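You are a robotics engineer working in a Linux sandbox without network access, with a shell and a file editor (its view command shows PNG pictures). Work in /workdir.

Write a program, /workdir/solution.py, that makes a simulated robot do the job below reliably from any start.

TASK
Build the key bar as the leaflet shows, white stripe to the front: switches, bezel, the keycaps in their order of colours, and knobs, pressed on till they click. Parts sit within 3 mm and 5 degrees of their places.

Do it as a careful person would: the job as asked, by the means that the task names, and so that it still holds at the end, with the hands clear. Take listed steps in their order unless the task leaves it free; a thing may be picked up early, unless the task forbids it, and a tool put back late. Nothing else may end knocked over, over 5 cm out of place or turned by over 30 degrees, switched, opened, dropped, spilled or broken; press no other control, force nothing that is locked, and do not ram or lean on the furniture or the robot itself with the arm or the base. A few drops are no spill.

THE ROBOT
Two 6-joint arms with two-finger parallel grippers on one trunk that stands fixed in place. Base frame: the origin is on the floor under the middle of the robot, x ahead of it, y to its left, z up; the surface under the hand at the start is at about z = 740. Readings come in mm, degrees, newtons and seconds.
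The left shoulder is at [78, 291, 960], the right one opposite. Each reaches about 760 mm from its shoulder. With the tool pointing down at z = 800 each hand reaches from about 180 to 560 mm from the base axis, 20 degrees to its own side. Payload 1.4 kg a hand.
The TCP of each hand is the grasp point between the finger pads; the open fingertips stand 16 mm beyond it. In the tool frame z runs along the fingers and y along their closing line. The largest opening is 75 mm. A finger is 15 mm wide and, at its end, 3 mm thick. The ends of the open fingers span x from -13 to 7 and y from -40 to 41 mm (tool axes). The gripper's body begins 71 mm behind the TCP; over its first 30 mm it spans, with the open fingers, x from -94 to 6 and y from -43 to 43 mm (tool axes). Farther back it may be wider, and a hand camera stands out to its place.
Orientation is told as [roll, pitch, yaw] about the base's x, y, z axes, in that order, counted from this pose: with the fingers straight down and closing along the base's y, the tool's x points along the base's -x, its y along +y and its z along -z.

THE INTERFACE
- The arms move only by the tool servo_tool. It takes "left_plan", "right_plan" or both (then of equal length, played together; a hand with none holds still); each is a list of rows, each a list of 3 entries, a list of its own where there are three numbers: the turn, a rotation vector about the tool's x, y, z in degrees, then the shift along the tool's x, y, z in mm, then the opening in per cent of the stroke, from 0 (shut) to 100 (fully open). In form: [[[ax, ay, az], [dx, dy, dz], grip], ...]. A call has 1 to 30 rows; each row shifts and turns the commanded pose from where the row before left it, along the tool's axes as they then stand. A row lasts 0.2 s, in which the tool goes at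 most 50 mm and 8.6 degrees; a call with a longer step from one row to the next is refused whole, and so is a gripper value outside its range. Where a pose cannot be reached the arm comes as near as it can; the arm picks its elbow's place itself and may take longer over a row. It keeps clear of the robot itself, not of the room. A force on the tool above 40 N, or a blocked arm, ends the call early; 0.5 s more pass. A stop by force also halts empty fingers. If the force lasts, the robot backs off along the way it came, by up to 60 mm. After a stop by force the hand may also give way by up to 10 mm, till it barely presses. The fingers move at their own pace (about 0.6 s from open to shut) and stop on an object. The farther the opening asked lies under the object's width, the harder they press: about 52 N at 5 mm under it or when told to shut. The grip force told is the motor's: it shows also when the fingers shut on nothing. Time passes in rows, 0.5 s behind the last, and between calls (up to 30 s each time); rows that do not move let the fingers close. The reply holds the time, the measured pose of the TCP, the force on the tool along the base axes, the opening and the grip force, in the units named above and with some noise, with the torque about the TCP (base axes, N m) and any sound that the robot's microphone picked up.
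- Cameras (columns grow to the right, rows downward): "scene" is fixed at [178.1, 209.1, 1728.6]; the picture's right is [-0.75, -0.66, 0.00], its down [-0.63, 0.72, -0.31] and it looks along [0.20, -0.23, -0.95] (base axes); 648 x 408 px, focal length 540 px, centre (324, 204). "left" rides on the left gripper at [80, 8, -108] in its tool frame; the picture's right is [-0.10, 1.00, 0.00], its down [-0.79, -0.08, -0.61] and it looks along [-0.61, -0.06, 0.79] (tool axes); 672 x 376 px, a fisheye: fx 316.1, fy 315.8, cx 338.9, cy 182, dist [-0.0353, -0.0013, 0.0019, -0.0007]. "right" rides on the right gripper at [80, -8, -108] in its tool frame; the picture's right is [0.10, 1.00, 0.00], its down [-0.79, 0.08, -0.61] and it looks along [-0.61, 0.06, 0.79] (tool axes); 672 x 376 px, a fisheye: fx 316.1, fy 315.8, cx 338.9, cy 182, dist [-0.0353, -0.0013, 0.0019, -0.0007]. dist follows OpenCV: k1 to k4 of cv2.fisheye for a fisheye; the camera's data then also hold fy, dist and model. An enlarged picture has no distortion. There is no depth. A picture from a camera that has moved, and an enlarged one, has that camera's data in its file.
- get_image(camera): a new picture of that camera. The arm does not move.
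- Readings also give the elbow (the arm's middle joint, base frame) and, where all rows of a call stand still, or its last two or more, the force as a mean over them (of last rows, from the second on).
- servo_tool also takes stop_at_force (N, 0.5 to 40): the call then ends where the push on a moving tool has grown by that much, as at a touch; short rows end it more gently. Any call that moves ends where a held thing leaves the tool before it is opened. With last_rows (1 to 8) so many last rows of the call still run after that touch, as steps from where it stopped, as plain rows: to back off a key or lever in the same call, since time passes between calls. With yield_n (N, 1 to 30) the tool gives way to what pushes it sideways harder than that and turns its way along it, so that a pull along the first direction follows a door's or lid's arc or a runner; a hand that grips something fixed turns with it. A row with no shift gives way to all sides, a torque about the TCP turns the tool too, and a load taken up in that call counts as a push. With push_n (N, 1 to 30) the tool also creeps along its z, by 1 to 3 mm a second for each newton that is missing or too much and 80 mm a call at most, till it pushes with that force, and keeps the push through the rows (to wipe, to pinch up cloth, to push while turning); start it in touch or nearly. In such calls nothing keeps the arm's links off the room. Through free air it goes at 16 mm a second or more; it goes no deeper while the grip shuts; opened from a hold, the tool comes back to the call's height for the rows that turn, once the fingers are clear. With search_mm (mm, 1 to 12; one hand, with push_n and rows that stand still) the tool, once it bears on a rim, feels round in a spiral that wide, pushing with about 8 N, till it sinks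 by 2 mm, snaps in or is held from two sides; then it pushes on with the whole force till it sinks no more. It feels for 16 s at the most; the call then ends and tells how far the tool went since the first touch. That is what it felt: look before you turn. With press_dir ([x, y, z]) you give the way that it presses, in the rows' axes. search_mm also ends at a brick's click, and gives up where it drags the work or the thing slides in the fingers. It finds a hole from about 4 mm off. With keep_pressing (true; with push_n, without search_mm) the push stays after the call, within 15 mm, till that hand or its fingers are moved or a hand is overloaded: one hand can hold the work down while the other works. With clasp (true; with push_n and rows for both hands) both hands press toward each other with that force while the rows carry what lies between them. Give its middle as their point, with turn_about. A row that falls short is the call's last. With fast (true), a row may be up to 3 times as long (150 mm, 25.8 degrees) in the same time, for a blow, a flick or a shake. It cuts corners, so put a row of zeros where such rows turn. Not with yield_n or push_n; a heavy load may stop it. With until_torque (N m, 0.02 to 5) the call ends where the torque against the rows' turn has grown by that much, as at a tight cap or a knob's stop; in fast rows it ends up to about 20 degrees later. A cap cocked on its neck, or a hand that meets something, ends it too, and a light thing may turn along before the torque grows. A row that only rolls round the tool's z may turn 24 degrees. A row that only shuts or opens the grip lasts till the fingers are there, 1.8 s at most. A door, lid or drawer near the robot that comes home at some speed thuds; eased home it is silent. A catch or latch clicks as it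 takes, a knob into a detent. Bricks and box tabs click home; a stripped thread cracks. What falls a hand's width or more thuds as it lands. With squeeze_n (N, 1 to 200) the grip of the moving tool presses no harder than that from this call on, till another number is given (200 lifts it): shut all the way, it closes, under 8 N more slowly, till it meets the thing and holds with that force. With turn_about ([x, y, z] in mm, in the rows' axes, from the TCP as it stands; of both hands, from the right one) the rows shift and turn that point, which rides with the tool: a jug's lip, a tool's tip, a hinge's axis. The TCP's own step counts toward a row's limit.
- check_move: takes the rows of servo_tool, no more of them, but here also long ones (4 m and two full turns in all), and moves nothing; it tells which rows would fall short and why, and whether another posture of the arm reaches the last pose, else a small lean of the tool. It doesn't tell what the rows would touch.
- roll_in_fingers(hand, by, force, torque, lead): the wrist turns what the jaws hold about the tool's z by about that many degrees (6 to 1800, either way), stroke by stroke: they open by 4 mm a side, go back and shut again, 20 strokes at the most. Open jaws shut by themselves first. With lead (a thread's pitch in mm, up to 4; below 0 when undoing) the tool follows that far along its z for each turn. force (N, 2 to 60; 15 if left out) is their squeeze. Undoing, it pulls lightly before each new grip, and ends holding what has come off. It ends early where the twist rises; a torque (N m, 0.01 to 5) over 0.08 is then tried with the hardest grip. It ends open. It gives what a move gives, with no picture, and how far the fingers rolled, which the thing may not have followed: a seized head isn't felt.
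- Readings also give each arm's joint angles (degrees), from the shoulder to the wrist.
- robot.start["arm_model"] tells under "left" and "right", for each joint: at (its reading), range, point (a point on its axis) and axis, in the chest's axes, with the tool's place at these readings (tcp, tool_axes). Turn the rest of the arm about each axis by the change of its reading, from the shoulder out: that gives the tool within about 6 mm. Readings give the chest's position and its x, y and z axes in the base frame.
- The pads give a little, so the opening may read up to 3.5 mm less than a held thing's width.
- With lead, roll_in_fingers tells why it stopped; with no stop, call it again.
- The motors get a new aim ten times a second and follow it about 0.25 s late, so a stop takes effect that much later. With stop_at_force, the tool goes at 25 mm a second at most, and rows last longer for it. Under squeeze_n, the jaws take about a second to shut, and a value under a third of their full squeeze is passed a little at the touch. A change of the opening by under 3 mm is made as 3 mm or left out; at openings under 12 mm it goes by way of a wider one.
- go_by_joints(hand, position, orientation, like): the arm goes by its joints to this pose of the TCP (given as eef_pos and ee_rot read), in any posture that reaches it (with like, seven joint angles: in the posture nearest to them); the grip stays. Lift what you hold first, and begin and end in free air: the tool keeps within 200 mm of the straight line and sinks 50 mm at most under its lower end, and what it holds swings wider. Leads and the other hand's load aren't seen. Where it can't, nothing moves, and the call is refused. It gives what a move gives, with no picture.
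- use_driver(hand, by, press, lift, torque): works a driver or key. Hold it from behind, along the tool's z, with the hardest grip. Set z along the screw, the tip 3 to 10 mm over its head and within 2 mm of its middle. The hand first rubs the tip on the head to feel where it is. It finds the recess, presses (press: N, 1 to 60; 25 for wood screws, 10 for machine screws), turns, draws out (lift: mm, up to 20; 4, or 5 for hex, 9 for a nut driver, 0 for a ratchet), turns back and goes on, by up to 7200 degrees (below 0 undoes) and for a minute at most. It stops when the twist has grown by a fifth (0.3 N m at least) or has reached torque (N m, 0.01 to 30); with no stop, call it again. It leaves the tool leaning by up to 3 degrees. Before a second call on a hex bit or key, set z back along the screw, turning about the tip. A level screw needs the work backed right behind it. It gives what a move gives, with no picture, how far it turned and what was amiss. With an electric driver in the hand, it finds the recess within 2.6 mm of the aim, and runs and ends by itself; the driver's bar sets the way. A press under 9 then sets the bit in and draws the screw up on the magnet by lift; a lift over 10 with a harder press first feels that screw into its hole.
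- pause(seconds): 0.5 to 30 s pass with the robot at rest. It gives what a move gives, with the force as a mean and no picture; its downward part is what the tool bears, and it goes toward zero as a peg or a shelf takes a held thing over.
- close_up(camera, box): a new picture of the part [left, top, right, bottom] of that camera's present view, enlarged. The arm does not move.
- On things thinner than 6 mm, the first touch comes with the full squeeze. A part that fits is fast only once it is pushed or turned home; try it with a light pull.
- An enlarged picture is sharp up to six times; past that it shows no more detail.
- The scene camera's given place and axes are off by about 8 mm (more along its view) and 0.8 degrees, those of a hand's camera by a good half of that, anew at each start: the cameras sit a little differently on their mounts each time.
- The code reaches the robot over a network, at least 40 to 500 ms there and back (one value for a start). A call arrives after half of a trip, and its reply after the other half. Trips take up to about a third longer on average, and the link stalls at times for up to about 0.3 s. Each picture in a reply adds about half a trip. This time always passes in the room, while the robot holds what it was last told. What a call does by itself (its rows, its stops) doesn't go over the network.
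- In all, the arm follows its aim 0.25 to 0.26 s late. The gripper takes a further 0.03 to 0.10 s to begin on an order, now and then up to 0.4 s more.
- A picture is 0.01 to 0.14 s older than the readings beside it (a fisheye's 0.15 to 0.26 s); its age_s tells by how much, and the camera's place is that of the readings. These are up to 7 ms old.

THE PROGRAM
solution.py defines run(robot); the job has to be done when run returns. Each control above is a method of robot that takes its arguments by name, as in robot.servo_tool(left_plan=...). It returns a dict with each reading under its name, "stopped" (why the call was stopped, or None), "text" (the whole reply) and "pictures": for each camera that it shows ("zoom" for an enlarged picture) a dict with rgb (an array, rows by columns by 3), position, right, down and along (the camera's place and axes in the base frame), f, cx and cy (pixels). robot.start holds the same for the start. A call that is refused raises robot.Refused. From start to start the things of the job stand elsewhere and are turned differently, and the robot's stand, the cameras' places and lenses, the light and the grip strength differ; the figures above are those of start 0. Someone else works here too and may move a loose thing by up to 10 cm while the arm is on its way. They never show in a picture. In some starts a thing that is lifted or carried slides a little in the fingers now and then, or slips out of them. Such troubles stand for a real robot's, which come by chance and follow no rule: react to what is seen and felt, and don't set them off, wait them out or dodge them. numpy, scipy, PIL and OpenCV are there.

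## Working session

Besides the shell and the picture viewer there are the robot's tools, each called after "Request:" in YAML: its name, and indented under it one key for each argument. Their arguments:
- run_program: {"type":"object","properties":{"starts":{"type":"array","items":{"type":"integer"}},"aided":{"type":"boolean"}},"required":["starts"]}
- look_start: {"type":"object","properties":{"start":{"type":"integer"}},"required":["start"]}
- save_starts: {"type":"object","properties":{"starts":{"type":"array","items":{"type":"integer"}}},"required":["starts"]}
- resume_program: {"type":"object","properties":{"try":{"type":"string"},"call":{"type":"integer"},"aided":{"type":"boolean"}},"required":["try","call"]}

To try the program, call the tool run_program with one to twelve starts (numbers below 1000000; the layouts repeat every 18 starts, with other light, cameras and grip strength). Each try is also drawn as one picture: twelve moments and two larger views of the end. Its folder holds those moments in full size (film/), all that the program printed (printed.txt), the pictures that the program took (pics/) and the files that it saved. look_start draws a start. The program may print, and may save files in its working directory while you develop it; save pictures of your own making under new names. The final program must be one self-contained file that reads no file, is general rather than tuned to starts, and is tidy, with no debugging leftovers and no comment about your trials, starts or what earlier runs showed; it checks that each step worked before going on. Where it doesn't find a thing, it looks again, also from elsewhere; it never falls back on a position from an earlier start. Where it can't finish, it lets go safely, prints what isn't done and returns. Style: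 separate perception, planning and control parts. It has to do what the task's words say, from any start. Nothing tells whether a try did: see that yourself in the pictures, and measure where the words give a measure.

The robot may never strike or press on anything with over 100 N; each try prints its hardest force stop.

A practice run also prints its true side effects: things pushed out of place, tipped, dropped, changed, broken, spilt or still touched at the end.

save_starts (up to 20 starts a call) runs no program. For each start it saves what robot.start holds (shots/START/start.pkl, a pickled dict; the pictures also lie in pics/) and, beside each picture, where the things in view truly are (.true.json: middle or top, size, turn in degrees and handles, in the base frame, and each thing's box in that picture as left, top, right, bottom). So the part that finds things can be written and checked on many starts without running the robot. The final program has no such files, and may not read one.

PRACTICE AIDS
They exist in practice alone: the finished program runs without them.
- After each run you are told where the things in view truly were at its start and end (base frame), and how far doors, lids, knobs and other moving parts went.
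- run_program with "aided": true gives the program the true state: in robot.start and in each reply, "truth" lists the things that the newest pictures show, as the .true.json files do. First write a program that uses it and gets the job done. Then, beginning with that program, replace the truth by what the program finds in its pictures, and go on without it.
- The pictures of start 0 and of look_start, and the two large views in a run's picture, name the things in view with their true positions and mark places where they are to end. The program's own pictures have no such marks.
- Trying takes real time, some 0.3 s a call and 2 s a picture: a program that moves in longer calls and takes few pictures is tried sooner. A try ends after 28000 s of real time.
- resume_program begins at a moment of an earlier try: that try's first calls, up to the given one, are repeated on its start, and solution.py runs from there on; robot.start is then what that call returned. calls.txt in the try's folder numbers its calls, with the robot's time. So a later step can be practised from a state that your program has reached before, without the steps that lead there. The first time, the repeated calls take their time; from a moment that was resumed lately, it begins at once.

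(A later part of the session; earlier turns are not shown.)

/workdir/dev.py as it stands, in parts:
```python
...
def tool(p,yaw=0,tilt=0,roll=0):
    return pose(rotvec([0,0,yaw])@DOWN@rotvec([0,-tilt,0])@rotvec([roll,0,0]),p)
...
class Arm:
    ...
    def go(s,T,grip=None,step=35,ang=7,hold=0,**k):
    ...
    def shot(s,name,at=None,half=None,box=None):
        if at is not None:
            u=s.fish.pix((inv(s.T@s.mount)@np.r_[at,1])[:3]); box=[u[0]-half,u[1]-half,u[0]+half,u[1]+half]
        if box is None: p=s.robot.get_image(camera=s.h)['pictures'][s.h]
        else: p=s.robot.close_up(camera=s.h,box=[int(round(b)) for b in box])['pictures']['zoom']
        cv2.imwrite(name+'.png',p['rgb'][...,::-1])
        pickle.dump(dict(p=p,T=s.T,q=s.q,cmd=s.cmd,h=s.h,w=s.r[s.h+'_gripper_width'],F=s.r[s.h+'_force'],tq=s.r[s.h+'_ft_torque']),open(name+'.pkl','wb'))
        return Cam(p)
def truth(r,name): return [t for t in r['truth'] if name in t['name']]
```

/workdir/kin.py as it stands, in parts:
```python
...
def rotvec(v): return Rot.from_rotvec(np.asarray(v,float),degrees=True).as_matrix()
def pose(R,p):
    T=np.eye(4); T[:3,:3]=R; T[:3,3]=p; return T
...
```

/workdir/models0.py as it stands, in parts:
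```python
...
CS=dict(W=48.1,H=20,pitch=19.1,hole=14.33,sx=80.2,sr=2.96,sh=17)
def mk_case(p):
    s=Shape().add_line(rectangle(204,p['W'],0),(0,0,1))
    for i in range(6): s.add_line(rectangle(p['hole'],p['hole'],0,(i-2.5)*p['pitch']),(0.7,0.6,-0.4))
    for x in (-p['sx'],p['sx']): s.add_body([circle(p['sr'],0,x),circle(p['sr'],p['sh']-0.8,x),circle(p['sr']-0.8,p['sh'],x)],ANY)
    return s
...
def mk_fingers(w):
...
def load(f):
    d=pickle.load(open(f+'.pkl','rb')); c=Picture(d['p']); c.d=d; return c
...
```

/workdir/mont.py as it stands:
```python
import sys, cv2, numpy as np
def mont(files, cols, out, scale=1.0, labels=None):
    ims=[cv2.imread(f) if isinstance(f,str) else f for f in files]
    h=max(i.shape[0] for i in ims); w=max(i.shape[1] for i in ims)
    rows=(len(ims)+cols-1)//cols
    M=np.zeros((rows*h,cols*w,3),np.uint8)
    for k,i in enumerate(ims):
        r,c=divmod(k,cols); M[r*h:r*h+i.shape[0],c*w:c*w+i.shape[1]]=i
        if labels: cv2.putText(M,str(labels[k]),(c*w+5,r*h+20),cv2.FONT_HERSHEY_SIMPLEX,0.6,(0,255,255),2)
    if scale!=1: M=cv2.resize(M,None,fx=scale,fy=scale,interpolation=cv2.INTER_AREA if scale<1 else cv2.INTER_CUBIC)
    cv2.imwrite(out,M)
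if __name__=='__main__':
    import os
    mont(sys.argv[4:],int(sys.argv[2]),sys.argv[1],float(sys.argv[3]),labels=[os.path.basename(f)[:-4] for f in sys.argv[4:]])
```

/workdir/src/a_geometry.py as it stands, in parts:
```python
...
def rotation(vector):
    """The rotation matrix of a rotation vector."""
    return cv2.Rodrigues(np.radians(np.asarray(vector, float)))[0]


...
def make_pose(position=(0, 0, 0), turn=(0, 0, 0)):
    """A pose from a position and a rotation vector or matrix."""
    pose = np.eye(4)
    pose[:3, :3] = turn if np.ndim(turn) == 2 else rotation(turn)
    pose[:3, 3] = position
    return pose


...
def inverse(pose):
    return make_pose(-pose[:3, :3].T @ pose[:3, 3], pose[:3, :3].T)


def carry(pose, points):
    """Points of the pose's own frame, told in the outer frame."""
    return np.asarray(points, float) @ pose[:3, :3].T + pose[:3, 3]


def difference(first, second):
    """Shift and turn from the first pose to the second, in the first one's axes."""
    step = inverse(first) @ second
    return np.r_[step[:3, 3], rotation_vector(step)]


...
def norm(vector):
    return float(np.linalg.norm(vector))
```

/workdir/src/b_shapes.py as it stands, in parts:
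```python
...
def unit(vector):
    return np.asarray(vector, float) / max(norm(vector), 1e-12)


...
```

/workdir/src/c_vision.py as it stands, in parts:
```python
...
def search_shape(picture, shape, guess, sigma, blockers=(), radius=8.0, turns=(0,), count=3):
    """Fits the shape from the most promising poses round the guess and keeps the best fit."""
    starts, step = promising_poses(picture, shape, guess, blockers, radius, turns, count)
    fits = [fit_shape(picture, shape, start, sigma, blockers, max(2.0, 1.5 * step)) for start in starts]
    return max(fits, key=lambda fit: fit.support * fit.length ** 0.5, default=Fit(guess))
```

View /workdir/view/a.png

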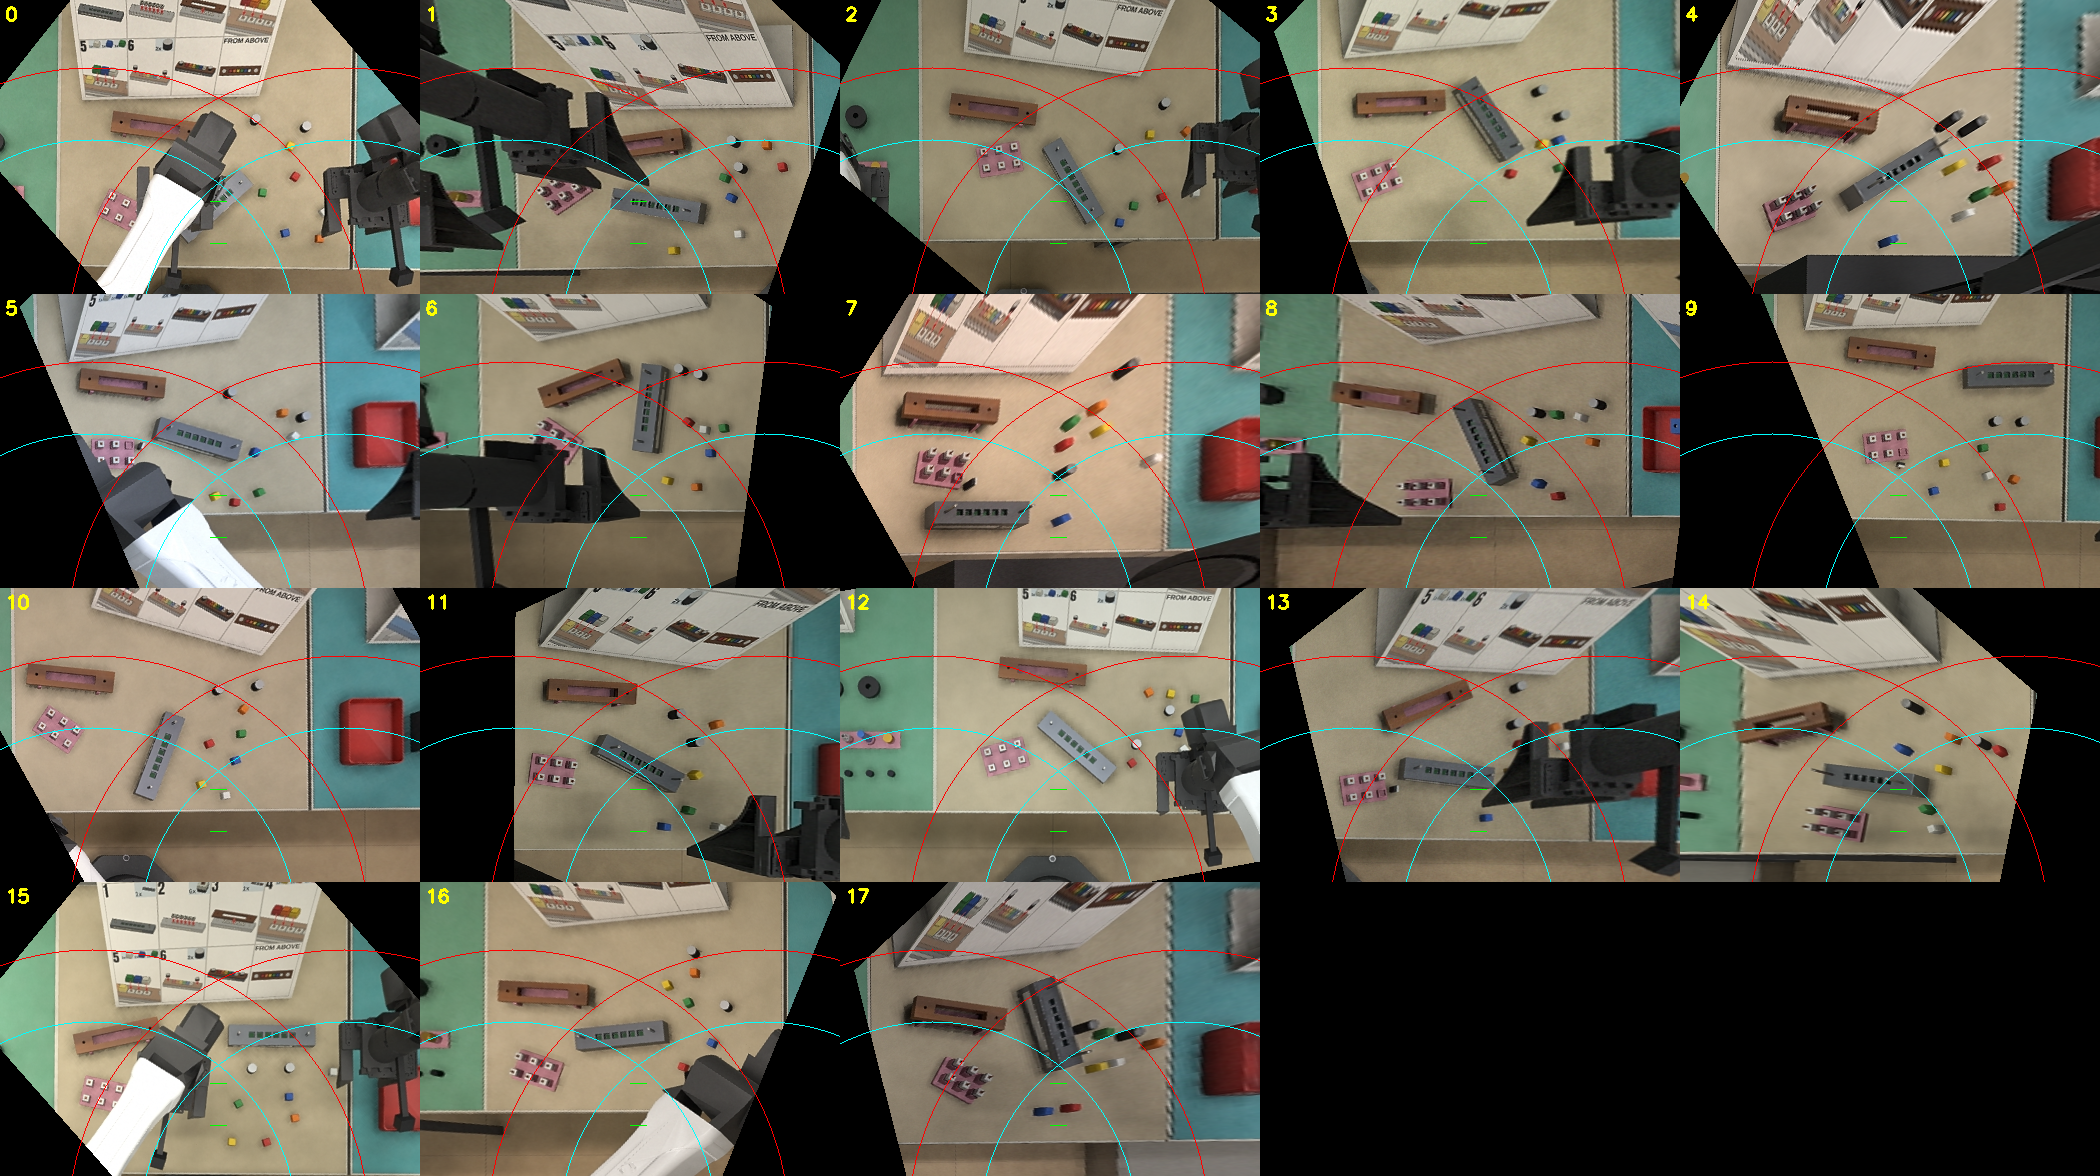

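```bash
cd /workdir
cat > src/d_kinematics.py <<'E'

# ======================================================================================
# Planning: the arms' kinematics
# ======================================================================================

class Kinematics:
    """One arm: a turning base, three parallel joints, and a wrist that swings and rolls."""

    JOINTS = [0, 1, 3, 4, 5, 6]
    LEVEL = np.array([0.0, 0.0, 90.0, 0.0, 90.0, 0.0])

    def __init__(self, start, side):
        model = start["arm_model"][side]
        chest = make_pose(start["chest position"], Rotation.from_matrix(np.array(start["chest axes"]).T).as_matrix())
        self.limits = np.array(model["range"])[self.JOINTS]
        self.reference = np.array(model["at"])[self.JOINTS]
        self.points = carry(chest, np.array(model["point"])[self.JOINTS])
        self.axes = np.array([chest[:3, :3] @ unit(axis) for axis in np.array(model["axis"])[self.JOINTS]])
        self.tool = chest @ make_pose(model["tcp"], Rotation.from_matrix(np.array(model["tool_axes"]).T).as_matrix())
        self.tool, self.points, self.axes = self.chain(self.LEVEL)
        self.reference = self.LEVEL
        self.base, shoulder, elbow, wrist, swing = self.points[:5]
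        self.shoulder = np.array([shoulder[0] - self.base[0], shoulder[2]])
        self.upper_arm, self.forearm = norm(elbow - shoulder), norm(wrist - elbow)
        self.forearm_rise = np.arctan2(wrist[2] - elbow[2], wrist[0] - elbow[0])
        self.wrist_link = swing[0] - wrist[0]
        self.wrist_centre = carry(inverse(self.tool), [swing[0], swing[1], wrist[2]])
        self.signs = np.sign([self.axes[0, 2], self.axes[4, 2], self.axes[5, 0]])

    def chain(self, joints):
        """The tool's pose, and each joint's point and axis."""
        moved, points, axes = np.eye(4), [], []
        for point, axis, angle in zip(self.points, self.axes, joints - self.reference):
            points.append(carry(moved, point))
            axes.append(moved[:3, :3] @ axis)
            spin = rotation(axis * angle)
            moved = moved @ make_pose(point - spin @ point, spin)
        return moved @ self.tool, np.array(points), np.array(axes)

    def forward(self, joints):
        return self.chain(joints)[0]

    def solve(self, poses):
        """Joint angles for one pose or an array of them, and the reach that is to spare (mm)."""
        poses = np.asarray(poses)
        centre = poses[..., :3, :3] @ self.wrist_centre + poses[..., :3, 3]
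        x, y = centre[..., 0] - self.base[0], centre[..., 1] - self.base[1]
        yaw = np.arctan2(y, x)
        turned = poses[..., :3, :3] @ self.tool[:3, :3].T
        cos, sin = np.cos(yaw)[..., None], np.sin(yaw)[..., None]
        ahead = cos * turned[..., 0, :] + sin * turned[..., 1, :]
        aside = cos * turned[..., 1, :] - sin * turned[..., 0, :]
        pitch = np.arctan2(-turned[..., 2, 0], ahead[..., 0])
        out = np.hypot(x, y) - self.shoulder[0] - self.wrist_link * np.cos(pitch)
        rise = centre[..., 2] - self.shoulder[1] + self.wrist_link * np.sin(pitch)
        span = np.hypot(out, rise)
        cosine = (span ** 2 - self.upper_arm ** 2 - self.forearm ** 2) / (2 * self.upper_arm * self.forearm)
        bend = np.arccos(np.clip(cosine, -1, 1))
        lean = np.arctan2(out, rise) - np.arctan2(self.forearm * np.sin(bend),
                                                  self.upper_arm + self.forearm * np.cos(bend))
        elbow = bend + self.forearm_rise - np.pi / 2
        joints = np.stack([self.signs[0] * yaw, lean, elbow, pitch - lean - elbow,
                           self.signs[1] * np.arcsin(np.clip(aside[..., 0], -1, 1)),
                           self.signs[2] * np.arctan2(-aside[..., 2], aside[..., 1])], -1)
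        return np.degrees(joints) + self.LEVEL, self.upper_arm + self.forearm - span

    def room(self, poses):
        """How far each pose is from the nearest limit, in degrees of a joint or mm of reach."""
        joints, spare = self.solve(poses)
        to_limits = np.minimum(joints - self.limits[:, 0], self.limits[:, 1] - joints).min(-1)
        return np.minimum(to_limits, spare)

E
cat >> models0.py <<'E'
exec(open('/workdir/src/d_kinematics.py').read())
E
cat > solution.py <<'E'
import sys; sys.path.insert(0,'/workdir')
from dev import *
import io,contextlib
def run(robot):
    log=[('start',robot.start)]
    L=Arm(robot,'left',log); R=Arm(robot,'right',log)
    S=robot.start
    case=truth(S,'case')[0]; c=np.array(case['centre']); yaw=case['yaw']
    rng=np.random.default_rng(1)
    with contextlib.redirect_stdout(io.StringIO()):
        R.go(tool((300,-380,950)))
        T=tool(c+(0,45,110),yaw); L.go(T)
        L.shot('own',box=[220,70,440,290])
        T0=T=tool(c+(0,45,60),yaw); L.go(T,hold=2)
        x=np.zeros(6)
        for i in range(90):
            if i<30: x=0.85*x+rng.normal(size=6)*[2,2,2,.5,.5,.5]
            elif i<60: x=0.9*x+rng.normal(size=6)*[.7,.7,.7,.1,.1,.1]
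            else: x=np.r_[x[:2]+rng.normal(size=2)*0.3,(i%10)*2.-10,x[3:]]
            L.go(T0@pose(rotvec(x[3:]),x[:3]),hold=i%2)
            L.shot(f's{i:02d}',box=[200,30,480,310])
    pickle.dump(log,open('log.pkl','wb'))
E
python3 - <<'E'
import sys; sys.path.insert(0,'/workdir')
from models0 import *
st=pickle.load(open('/workdir/shots/4/start.pkl','rb'))
for h in ('left','right'):
    k=Kinematics(st,h)
    for q in ([20,40,80,50,70,30],[-30,70,30,-20,120,-100]):
        print(k.solve(k.forward(np.array(q))))
E
```

```text
(array([20.  , 39.99, 80.02, 49.99, 70.  , 30.  ]), np.float64(83.87224083420733))
(array([ -30.  ,   70.01,   29.95,  -19.95,  120.  , -100.  ]), np.float64(5.138390618687026))
(array([20., 40., 80., 50., 70., 30.]), np.float64(83.81675149460688))
(array([ -30.01,   69.98,   30.04,  -20.02,  119.99, -100.  ]), np.float64(5.19920179574558))
```

Request:
run_program:
  starts: [1]
  aided: true

```text
start 1: the program ran to its end; ended at 105 s after 184 calls; force stops 0; side effects: none; picture: runs/006_start1/film.png
truly, at the start (base frame, mm): key bar case middle [389.0, -55.0, 758.0], turned -101.0 degrees; wooden bezel middle [530.0, -17.0, 756.0], turned -83.0 degrees; key switch middle [397.0, 193.0, 755.0], turned -57.0 degrees; key switch middle [416.0, 163.0, 755.0], turned -57.0 degrees; key switch middle [436.0, 132.0, 755.0], turned -57.0 degrees; key switch middle [428.0, 213.0, 755.0], turned -57.0 degrees; key switch middle [448.0, 183.0, 755.0], turned -57.0 degrees; key switch middle [468.0, 153.0, 755.0], turned -57.0 degrees; red keycap middle [478.0, -342.0, 746.0], turned -171.0 degrees; orange keycap middle [530.0, -306.0, 746.0], turned -92.0 degrees; yellow keycap middle [286.0, -83.0, 746.0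], turned -88.0 degrees; green keycap middle [454.0, -206.0, 746.0], turned -112.0 degrees; blue keycap middle [408.0, -221.0, 746.0], turned -119.0 degrees; white keycap middle [322.0, -238.0, 746.0], turned -87.0 degrees; black volume knob middle [476.0, -246.0, 748.0], turned -95.0 degrees; black volume knob middle [538.0, -231.0, 748.0], turned -74.0 degrees
truly, at the end (base frame, mm): key bar case middle [389.0, -55.0, 758.0], turned -101.0 degrees; wooden bezel middle [530.0, -17.0, 756.0], turned -83.0 degrees; key switch middle [397.0, 193.0, 755.0], turned -57.0 degrees; key switch middle [436.0, 132.0, 755.0], turned -57.0 degrees; key switch middle [428.0, 213.0, 755.0], turned -57.0 degrees; key switch middle [468.0, 153.0, 755.0], turned -57.0 degrees; red keycap middle [478.0, -342.0, 746.0], turned -171.0 degrees; orange keycap middle [530.0, -306.0, 746.0], turned -92.0 degrees; yellow keycap middle [286.0, -83.0, 746.0], turned -88.0 degrees; green keycap middle [454.0, -206.0, 746.0], turned -112.0 degrees; blue keycap middle [408.0, -221.0, 746.0], turned -119.0 degrees; white keycap middle [322.0, -238.0, 746.0], turned -87.0 degrees; black volume knob middle [476.0, -246.0, 748.0], turned -95.0 degrees; black volume knob middle [538.0, -231.0, 748.0], turned -74.0 degrees; bezel holder middle [530.0, -17.0, 746.0], turned -83.0 degrees; switch holder middle [432.0, 173.0, 746.0], turned -57.0 degrees
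```

```bash
cd /workdir; cat > t5.py <<'E'
from models0 import *
D='runs/006_start1/'
log=pickle.load(open(D+'log.pkl','rb')); K=Kinematics(log[0][1],'left')
c=load(D+'own'); T=c.d['T']; sig=[8,8,8,.5,.5,.5]
f=search_shape(c,mk_fingers(75),T,sig,radius=10,count=3); print('fing',f.support,difference(T,f.pose),f.spread)
mount=inverse(f.pose)@c.pose
g=make_pose((389,-55,760),(0,0,-101)); Wt=g.copy(); out=[]
for i in range(90):
    c=load(D+f's{i:02d}'); T=c.d['T']; c.pose=T@mount; bl=[(mk_fingers(75),T)]
    f=search_shape(c,mk_case(CS),g,[20,20,15,3,3,5],bl,radius=15 if i==0 else 3,turns=(-4,0,4) if i==0 else (0,),count=3 if i==0 else 1); g=f.pose
    Tt=Wt@inverse(g)@T
    out.append((K.solve(c.d['cmd'])[0],K.solve(T)[0],K.solve(Tt)[0],c.d['q'],np.r_[difference(Wt,g)],f.support,T,Tt,c.d['cmd'],c.d['F'],c.d['tq']))
pickle.dump(out,open('sysid.pkl','wb'))
qc,qm,qt,qr,d=[np.array([o[k] for o in out]) for k in range(5)]
print('support',min(o[5] for o in out)); print('apparent case offset mean',d.mean(0),'std',d.std(0),'step std',np.diff(d,axis=0).std(0))
print('q mean',qm.mean(0)); print('true-read',(qt-qm).mean(0),(qt-qm).std(0)); print('read vs ik',(qr-qm).mean(0),(qr-qm).std(0))
im=np.full((6*170,1500,3),255,np.uint8)
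for j in range(6):
    m=qm[:,j].mean(); sc=75/np.abs(qc[:,j]-m).max()
    for arr,col in ((qc[:,j]-m,(0,0,0)),(qm[:,j]-m,(0,0,255)),(qt[:,j]-qt[:,j].mean(),(0,160,0))):
        cv2.polylines(im,[np.c_[np.arange(90)*16.5+10,j*170+85-arr*sc].astype(np.int32)],False,col,1,cv2.LINE_AA)
    cv2.putText(im,f'j{j} +-{75/sc:.1f}',(5,j*170+15),0,0.5,(255,0,0))
    e=qc[:,j]-qm[:,j]; print(j,np.percentile(e,[0,10,50,90,100]))
cv2.imwrite('view/a.png',im)
E
python3 t5.py
```

```text
fing 0.7169117647058824 [-0.58  2.44 -3.71 -0.04 -0.08  0.45] [0.05 0.11 0.1  0.22 0.22 0.2 ]
support 0.948220064724919
apparent case offset mean [ 7.69 -0.77  2.65  0.53 -1.65 -1.28] std [0.74 0.65 0.34 0.11 0.08 0.13] step std [0.5  0.47 0.37 0.13 0.09 0.08]
q mean [ 48.05  53.37  63.44  63.53  90.37 -52.67]
true-read [-0.3   1.13 -1.51  1.82  0.99  1.  ] [0.12 0.12 0.22 0.19 0.09 0.05]
read vs ik [ 0.01  0.05 -0.08  0.05 -0.02  0.01] [0.04 0.05 0.09 0.07 0.04 0.04]
0 [-0.37 -0.3  -0.21  0.13  0.33]
1 [-1.27 -0.46 -0.05  0.83  1.43]
2 [-1.92 -1.01 -0.15  0.33  0.77]
3 [-0.78 -0.46 -0.09  0.6   1.33]
4 [-0.63 -0.56 -0.34  0.2   0.51]
5 [-0.66 -0.53 -0.34  0.13  0.5 ]
```

View /workdir/view/a.png

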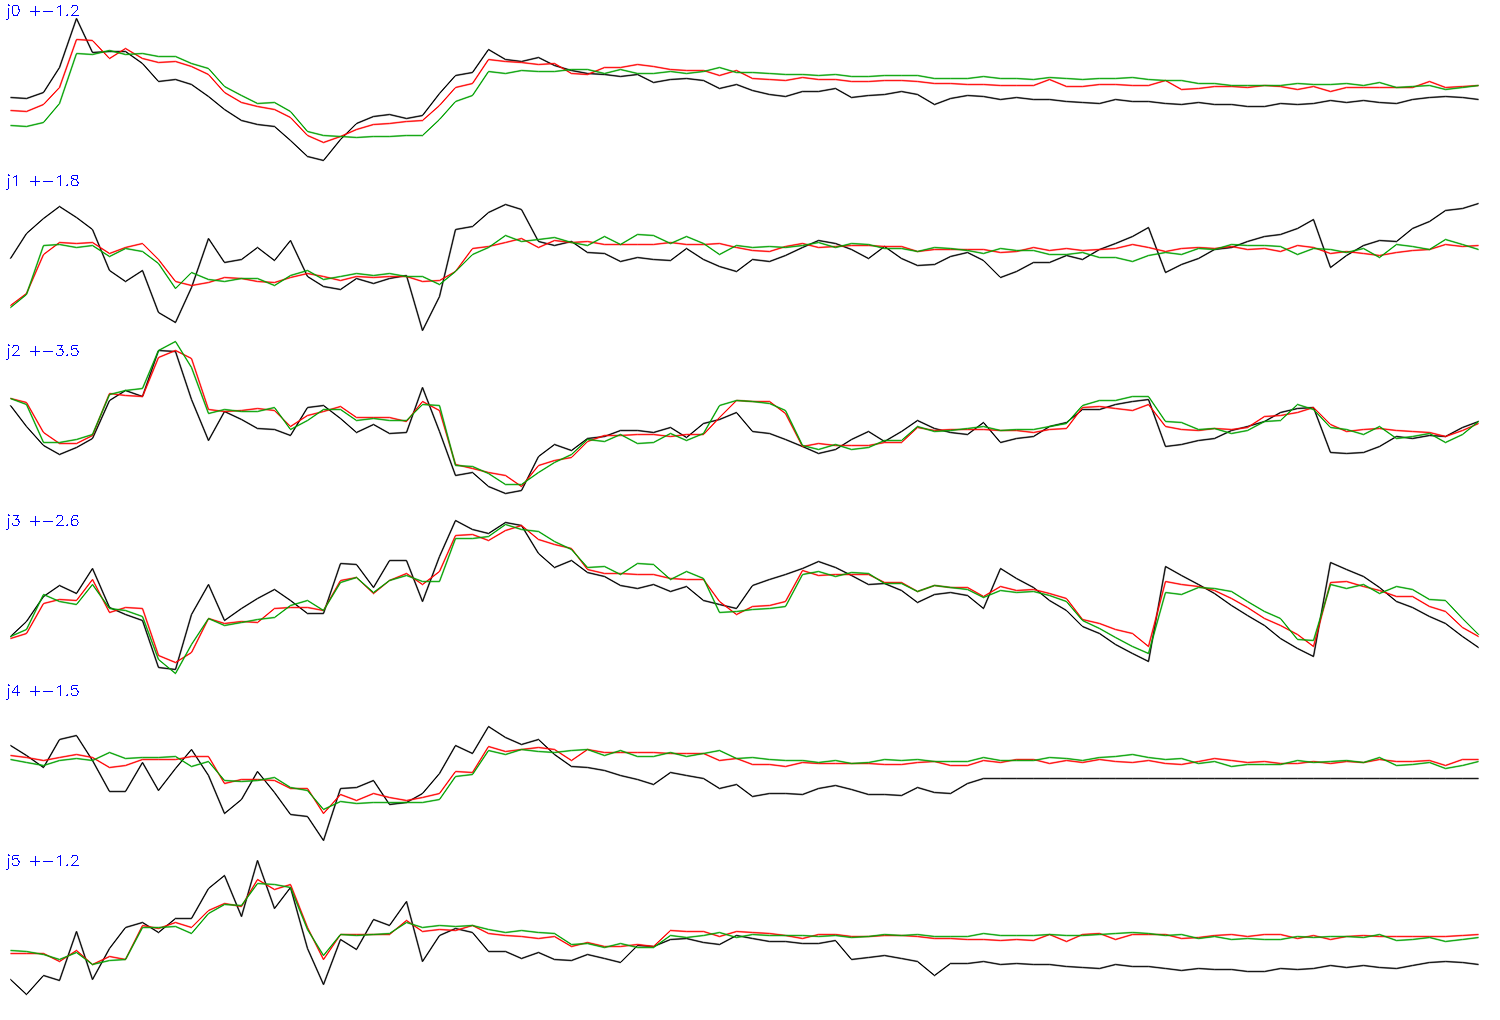

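```bash
cd /workdir; cat > t6.py <<'E'
from models0 import *
out=pickle.load(open('sysid.pkl','rb'))
qc,qm,qt,qr,d=[np.array([o[k] for o in out]) for k in range(5)]
log=pickle.load(open('runs/006_start1/log.pkl','rb')); K=Kinematics(log[0][1],'left')
for i in list(range(38,50))+list(range(58,82)):
    o=out[i]; T,P,A=K.chain(qm[i]); J=np.vstack([np.cross(A,T[:3,3]-P).T/1000,A.T]); tau=J.T@np.r_[o[9],o[10]]
    print(i,qc[i,1:4],qr[i,1:4],'e',(qc[i]-qr[i])[:4],'tau',tau[:4],'dp',o[6][:3,3]-o[8][:3,3])
E
python3 t6.py
```

```text
38 [53.31 63.21 63.77] [53.7 62.8 64.4] e [-0.17 -0.39  0.41 -0.63] tau [ 0.2  -0.34 -0.38 -0.21] dp [-0.75  1.29 -0.96]
39 [53.27 63.11 63.88] [53.7 62.8 64.4] e [-0.2  -0.43  0.31 -0.52] tau [ 0.03  0.25 -0.23 -0.41] dp [-1.07  1.02 -1.46]
40 [53.24 63.34 63.64] [53.7 62.9 64.1] e [-0.15 -0.46  0.44 -0.46] tau [ 0.22 -0.07 -0.5  -0.51] dp [-0.69  0.46 -1.16]
41 [53.52 62.85 63.84] [53.7 62.9 64.1] e [-0.14 -0.18 -0.05 -0.26] tau [-0.    0.24 -0.12 -0.28] dp [-1.13  1.65 -1.01]
42 [53.27 63.49 63.33] [53.7 62.9 64.1] e [-0.17 -0.43  0.59 -0.77] tau [ 0.37 -0.15 -0.35 -0.28] dp [-0.83  1.14 -0.15]
43 [53.09 63.72 63.22] [53.7 63.7 63.4] e [-0.19 -0.61  0.02 -0.18] tau [ 0.33 -0.38 -0.76 -0.59] dp [-1.34  1.41 -3.96]
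44 [52.97 64.03 63.07] [53.6 64.5 62.9] e [-0.23 -0.63 -0.47  0.17] tau [ 0.36 -0.02 -0.2  -0.23] dp [-2.41  2.36 -6.22]
45 [53.27 63.14 63.86] [53.6 64.4 63.2] e [-0.23 -0.33 -1.26  0.66] tau [0.13 0.27 0.19 0.03] dp [-2.92  3.73 -6.85]
46 [53.22 63.06 64.06] [53.6 64.4 63.2] e [-0.3  -0.38 -1.34  0.86] tau [0.62 0.08 0.09 0.06] dp [-3.14  3.09 -7.46]
47 [53.36 62.77 64.23] [53.6 64.  63.3] e [-0.22 -0.24 -1.23  0.93] tau [ 0.1   0.6   0.31 -0.04] dp [-2.33  1.88 -6.38]
48 [53.54 62.42 64.45] [53.6 62.5 64.3] e [-0.24 -0.06 -0.08  0.15] tau [0.06 0.57 0.8  0.53] dp [ 0.17 -0.08 -0.46]
49 [53.71 62.13 64.69] [53.6 62.5 64.3] e [-0.25  0.11 -0.37  0.39] tau [0.05 0.19 0.31 0.24] dp [ 0.1  -0.31 -0.37]
58 [53.43 63.01 63.51] [53.6 63.1 63.8] e [-0.21 -0.17 -0.09 -0.29] tau [0.36 0.03 0.24 0.23] dp [-2.14  1.62 -1.04]
59 [53.25 63.57 63.08] [53.6 63.1 63.6] e [-0.23 -0.35  0.47 -0.52] tau [-0.05 -0.1  -0.3  -0.26] dp [-1.   -0.   -0.29]
60 [52.84 62.64 64.42] [53.5 63.1 63.9] e [-0.27 -0.66 -0.46  0.52] tau [-0.    0.28 -0.21 -0.42] dp [-1.94  0.66 -6.6 ]
61 [52.99 62.82 64.09] [53.5 63.1 63.8] e [-0.25 -0.51 -0.28  0.29] tau [-0.07 -0.19 -0.39 -0.31] dp [-1.58  0.67 -4.9 ]
62 [53.19 62.92 63.79] [53.5 63.1 63.7] e [-0.28 -0.31 -0.18  0.09] tau [-0.28 -0.12 -0.29 -0.23] dp [-1.73  0.53 -3.1 ]
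63 [53.19 63.37 63.33] [53.6 63.1 63.6] e [-0.37 -0.41  0.27 -0.27] tau [0.14 0.43 0.44 0.24] dp [-2.11 -0.35 -1.4 ]
64 [53.35 63.55 63.  ] [53.6 63.2 63.5] e [-0.2  -0.25  0.35 -0.5 ] tau [-0.    0.21  0.36  0.27] dp [-1.36 -0.04  0.2 ]
65 [53.26 64.17 62.46] [53.5 64.1 62.8] e [-0.33 -0.24  0.07 -0.34] tau [ 0.28 -0.12 -0.25 -0.17] dp [-2.49  0.63 -1.7 ]
66 [53.51 64.18 62.21] [53.6 64.1 62.7] e [-0.34 -0.09  0.08 -0.49] tau [-0.21 -0.22  0.07  0.22] dp [-2.65  0.67  0.  ]
67 [53.64 64.41 61.85] [53.6 64.1 62.4] e [-0.27  0.04  0.31 -0.55] tau [ 0.08 -0.53 -0.45 -0.15] dp [-1.32 -0.1   2.  ]
68 [53.82 64.54 61.54] [53.6 64.1 62.2] e [-0.21  0.22  0.44 -0.66] tau [-0.04  0.08  0.18  0.18] dp [-1.15 -0.8   3.6 ]
69 [54.03 64.62 61.25] [53.6 64.4 61.7] e [-0.2   0.43  0.22 -0.45] tau [ 0.09 -0.16  0.    0.1 ] dp [-0.87 -0.87  4.8 ]
70 [52.95 62.43 64.52] [53.5 63.4 64. ] e [-0.44 -0.55 -0.97  0.52] tau [-0.13  0.04 -0.34 -0.39] dp [-4.32  1.28 -7.4 ]
71 [53.14 62.55 64.21] [53.5 63.2 63.9] e [-0.26 -0.36 -0.65  0.31] tau [0.02 0.48 0.64 0.39] dp [-3.21  1.54 -5.6 ]
72 [53.29 62.73 63.88] [53.5 63.2 63.8] e [-0.23 -0.21 -0.47  0.08] tau [ 0.    0.19  0.08 -0.04] dp [-2.81  1.5  -3.6 ]
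73 [53.5  62.81 63.59] [53.5 63.2 63.8] e [-0.25 -0.   -0.39 -0.21] tau [-0.33  0.04  0.24  0.23] dp [-3.04  1.39 -1.7 ]
74 [53.54 63.19 63.17] [53.6 63.2 63.4] e [-0.25 -0.06 -0.01 -0.23] tau [-0.45 -0.05  0.23  0.29] dp [-2.15  0.08  0.  ]
75 [53.69 63.38 62.83] [53.5 63.3 63.1] e [-0.29  0.19  0.08 -0.27] tau [ 0.41 -0.18 -0.27 -0.17] dp [-1.72 -0.78  1.9 ]
76 [53.81 63.62 62.47] [53.6 63.7 62.8] e [-0.28  0.21 -0.08 -0.33] tau [-0.19  0.02  0.22  0.25] dp [-2.43 -0.06  1.6 ]
77 [53.84 64.02 62.03] [53.6 63.7 62.6] e [-0.34  0.24  0.32 -0.57] tau [ 0.04 -0.55 -0.76 -0.49] dp [-1.32 -0.9   3.9 ]
78 [53.99 64.22 61.69] [53.6 64.1 62.1] e [-0.25  0.39  0.12 -0.41] tau [ 0.13 -0.56 -0.46 -0.14] dp [-1.   -0.64  4.1 ]
79 [54.22 64.25 61.42] [53.6 64.1 61.9] e [-0.24  0.62  0.15 -0.48] tau [ 0.2  -0.26 -0.24 -0.12] dp [-0.97 -1.05  5.4 ]
80 [53.09 62.17 64.64] [53.5 63.3 64.1] e [-0.19 -0.41 -1.13  0.54] tau [0.25 0.59 0.51 0.15] dp [-3.43  3.03 -7.4 ]
81 [53.36 62.12 64.41] [53.5 63.  64. ] e [-0.22 -0.14 -0.88  0.41] tau [-0.25  0.14  0.18  0.1 ] dp [-3.39  2.08 -4.5 ]
```

```bash
cd /workdir
cat > solution.py <<'E'
import sys; sys.path.insert(0,'/workdir')
from dev import *
import io,contextlib
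from models0 import Kinematics
def run(robot):
    log=[('start',robot.start)]
    L=Arm(robot,'left',log); R=Arm(robot,'right',log)
    K=Kinematics(robot.start,'left')
    rng=np.random.default_rng(1); out=[]
    with contextlib.redirect_stdout(io.StringIO()):
        R.go(tool((300,-380,950)))
        T0=tool((390,0,850),-90); L.go(T0); q0=K.solve(T0)[0]
        def go(q,tag,**k):
            L.go(K.forward(q),**k); out.append((tag,q.copy(),L.q,K.solve(L.T)[0],L.T,L.r['time_s']))
        for j in (0,1,2,3):
            e=np.eye(6)[j]
            for s in ([.1,.2,.4,.8,-.4,-.6,-.8,-1.2] if j==0 else [.2,.4,.6,.9,1.3,2,-1,-1.5,-2,-2.5,-3]):
                go(q0-3.5*e,('back',j)); go(q0,('pre',j)); go(q0+s*e,('step',j,s))
        for n,off in enumerate([[1.5,-3,-2.5,4.5,1.5,1.5],[1.5,-3,0,3,1.5,1.5]]):
            for step_ in (50,12):
                for i in range(8):
                    q=q0+rng.normal(size=6)*0.2
                    go(q+off,('away',)); go(q,('app',n,step_),step=step_)
    pickle.dump(out,open('out.pkl','wb'))
E
cat > t6.py <<'E'
from models0 import *
import sys
out=pickle.load(open(sys.argv[1]+'/out.pkl','rb'))
for j in range(4):
    print('joint',j)
    print(' back e',np.array([(o[1]-o[2])[j] for o in out if o[0]==('back',j)]))
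    print(' pre  e',np.array([(o[1]-o[2])[j] for o in out if o[0]==('pre',j)]))
    I=[i for i,o in enumerate(out) if o[0][:2]==('step',j)]
    print(' step  ',np.array([out[i][0][2] for i in I])); print(' moved ',np.array([(out[i][2]-out[i-1][2])[j] for i in I]))
for tag in sorted(set(o[0] for o in out if o[0][0]=='app')):
    E=np.array([o[1]-o[2] for o in out if o[0]==tag]); K=Kinematics(pickle.load(open('shots/1/start.pkl','rb')),'left')
    P=np.array([o[4][:3,3]-K.forward(o[1])[:3,3] for o in out if o[0]==tag]); print(tag,E.mean(0),E.std(0),P.mean(0),P.std(0))
E
```

```text
(no output)
```

Request:
run_program:
  starts: [1]

```text
start 1: the program ran to its end; ended at 170 s after 189 calls; force stops 0; side effects: none; picture: runs/007_start1/film.png
truly, at the start (base frame, mm): key bar case middle [389.0, -55.0, 758.0], turned -101.0 degrees; wooden bezel middle [530.0, -17.0, 756.0], turned -83.0 degrees; key switch middle [397.0, 193.0, 755.0], turned -57.0 degrees; key switch middle [416.0, 163.0, 755.0], turned -57.0 degrees; key switch middle [436.0, 132.0, 755.0], turned -57.0 degrees; key switch middle [428.0, 213.0, 755.0], turned -57.0 degrees; key switch middle [448.0, 183.0, 755.0], turned -57.0 degrees; key switch middle [468.0, 153.0, 755.0], turned -57.0 degrees; red keycap middle [478.0, -342.0, 746.0], turned -171.0 degrees; orange keycap middle [530.0, -306.0, 746.0], turned -92.0 degrees; yellow keycap middle [286.0, -83.0, 746.0], turned -88.0 degrees; green keycap middle [454.0, -206.0, 746.0], turned -112.0 degrees; blue keycap middle [408.0, -221.0, 746.0], turned -119.0 degrees; white keycap middle [322.0, -238.0, 746.0], turned -87.0 degrees; black volume knob middle [476.0, -246.0, 748.0], turned -95.0 degrees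; black volume knob middle [538.0, -231.0, 748.0], turned -74.0 degrees
truly, at the end (base frame, mm): key bar case middle [389.0, -55.0, 758.0], turned -101.0 degrees; wooden bezel middle [530.0, -17.0, 756.0], turned -83.0 degrees; key switch middle [397.0, 193.0, 755.0], turned -57.0 degrees; key switch middle [416.0, 163.0, 755.0], turned -57.0 degrees; key switch middle [436.0, 132.0, 755.0], turned -57.0 degrees; key switch middle [428.0, 213.0, 755.0], turned -57.0 degrees; key switch middle [448.0, 183.0, 755.0], turned -57.0 degrees; key switch middle [468.0, 153.0, 755.0], turned -57.0 degrees; red keycap middle [478.0, -342.0, 746.0], turned -171.0 degrees; orange keycap middle [530.0, -306.0, 746.0], turned -92.0 degrees; yellow keycap middle [286.0, -83.0, 746.0], turned -88.0 degrees; green keycap middle [454.0, -206.0, 746.0], turned -112.0 degrees; blue keycap middle [408.0, -221.0, 746.0], turned -119.0 degrees; white keycap middle [322.0, -238.0, 746.0], turned -87.0 degrees; black volume knob middle [476.0, -246.0, 748.0], turned -95.0 degrees; black volume knob middle [538.0, -231.0, 748.0], turned -74.0 degrees
```

```bash
cd /workdir; python3 t6.py $(ls -d runs/* | tail -1)
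```

```text
joint 0
 back e [-0.22 -0.22 -0.32 -0.32 -0.22 -0.22 -0.32 -0.22]
 pre  e [0.28 0.18 0.18 0.08 0.28 0.28 0.28 0.28]
 step   [ 0.1  0.2  0.4  0.8 -0.4 -0.6 -0.8 -1.2]
 moved  [ 0.1  0.2  0.3  0.7 -0.1 -0.2 -0.3 -0.4]
joint 1
 back e [-1.71 -1.71 -1.61 -1.51 -1.71 -1.31 -1.31 -1.41 -1.81 -1.51 -1.81]
 pre  e [0.39 1.09 1.29 0.99 0.69 1.19 0.79 0.99 0.99 0.59 0.49]
 step   [ 0.2  0.4  0.6  0.9  1.3  2.  -1.  -1.5 -2.  -2.5 -3. ]
 moved  [-0.1  0.8  1.4  1.4  1.4  2.5  0.   0.   0.1 -0.2 -0.5]
joint 2
 back e [ 0.64  0.44  0.54  0.44  0.24 -0.16 -0.36  0.44  0.24 -0.46  0.14]
 pre  e [0.64 0.84 1.04 0.74 1.34 0.74 0.74 0.44 0.54 1.04 1.24]
 step   [ 0.2  0.4  0.6  0.9  1.3  2.  -1.  -1.5 -2.  -2.5 -3. ]
 moved  [ 0.3  1.   0.9  1.1  1.9  1.9 -0.1 -1.4 -1.2 -1.3 -1.2]
joint 3
 back e [-1.03 -0.93 -0.83 -0.73 -0.83 -0.93 -0.83 -0.73 -1.03 -1.33 -1.03]
 pre  e [ 0.17  0.07  0.27 -0.03  0.07 -0.03  0.47  0.17  0.07  0.17 -0.13]
 step   [ 0.2  0.4  0.6  0.9  1.3  2.  -1.  -1.5 -2.  -2.5 -3. ]
 moved  [ 0.7  0.   1.2  0.5  1.2  1.8 -0.4 -0.7 -0.8 -1.5 -2.2]
('app', 0, 12) [-0.44  0.64  1.   -0.98 -0.82 -0.76] [0.08 0.15 0.35 0.21 0.09 0.09] [ 0.03 -1.95  9.71] [0.69 0.74 0.87]
('app', 0, 50) [-0.5   0.79  1.26 -0.94 -0.72 -0.55] [0.07 0.19 0.33 0.23 0.13 0.14] [ 0.58 -3.75 11.57] [0.45 0.88 1.4 ]
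('app', 1, 12) [-0.42  0.56  0.63 -1.14 -0.84 -0.68] [0.08 0.23 0.15 0.26 0.08 0.15] [-1.49  0.09  7.6 ] [0.72 0.83 1.23]
('app', 1, 50) [-0.55  0.85  0.73 -1.03 -0.7  -0.66] [0.12 0.22 0.28 0.35 0.1  0.08] [-1.49 -1.93 10.01] [0.84 0.81 1.14]
```

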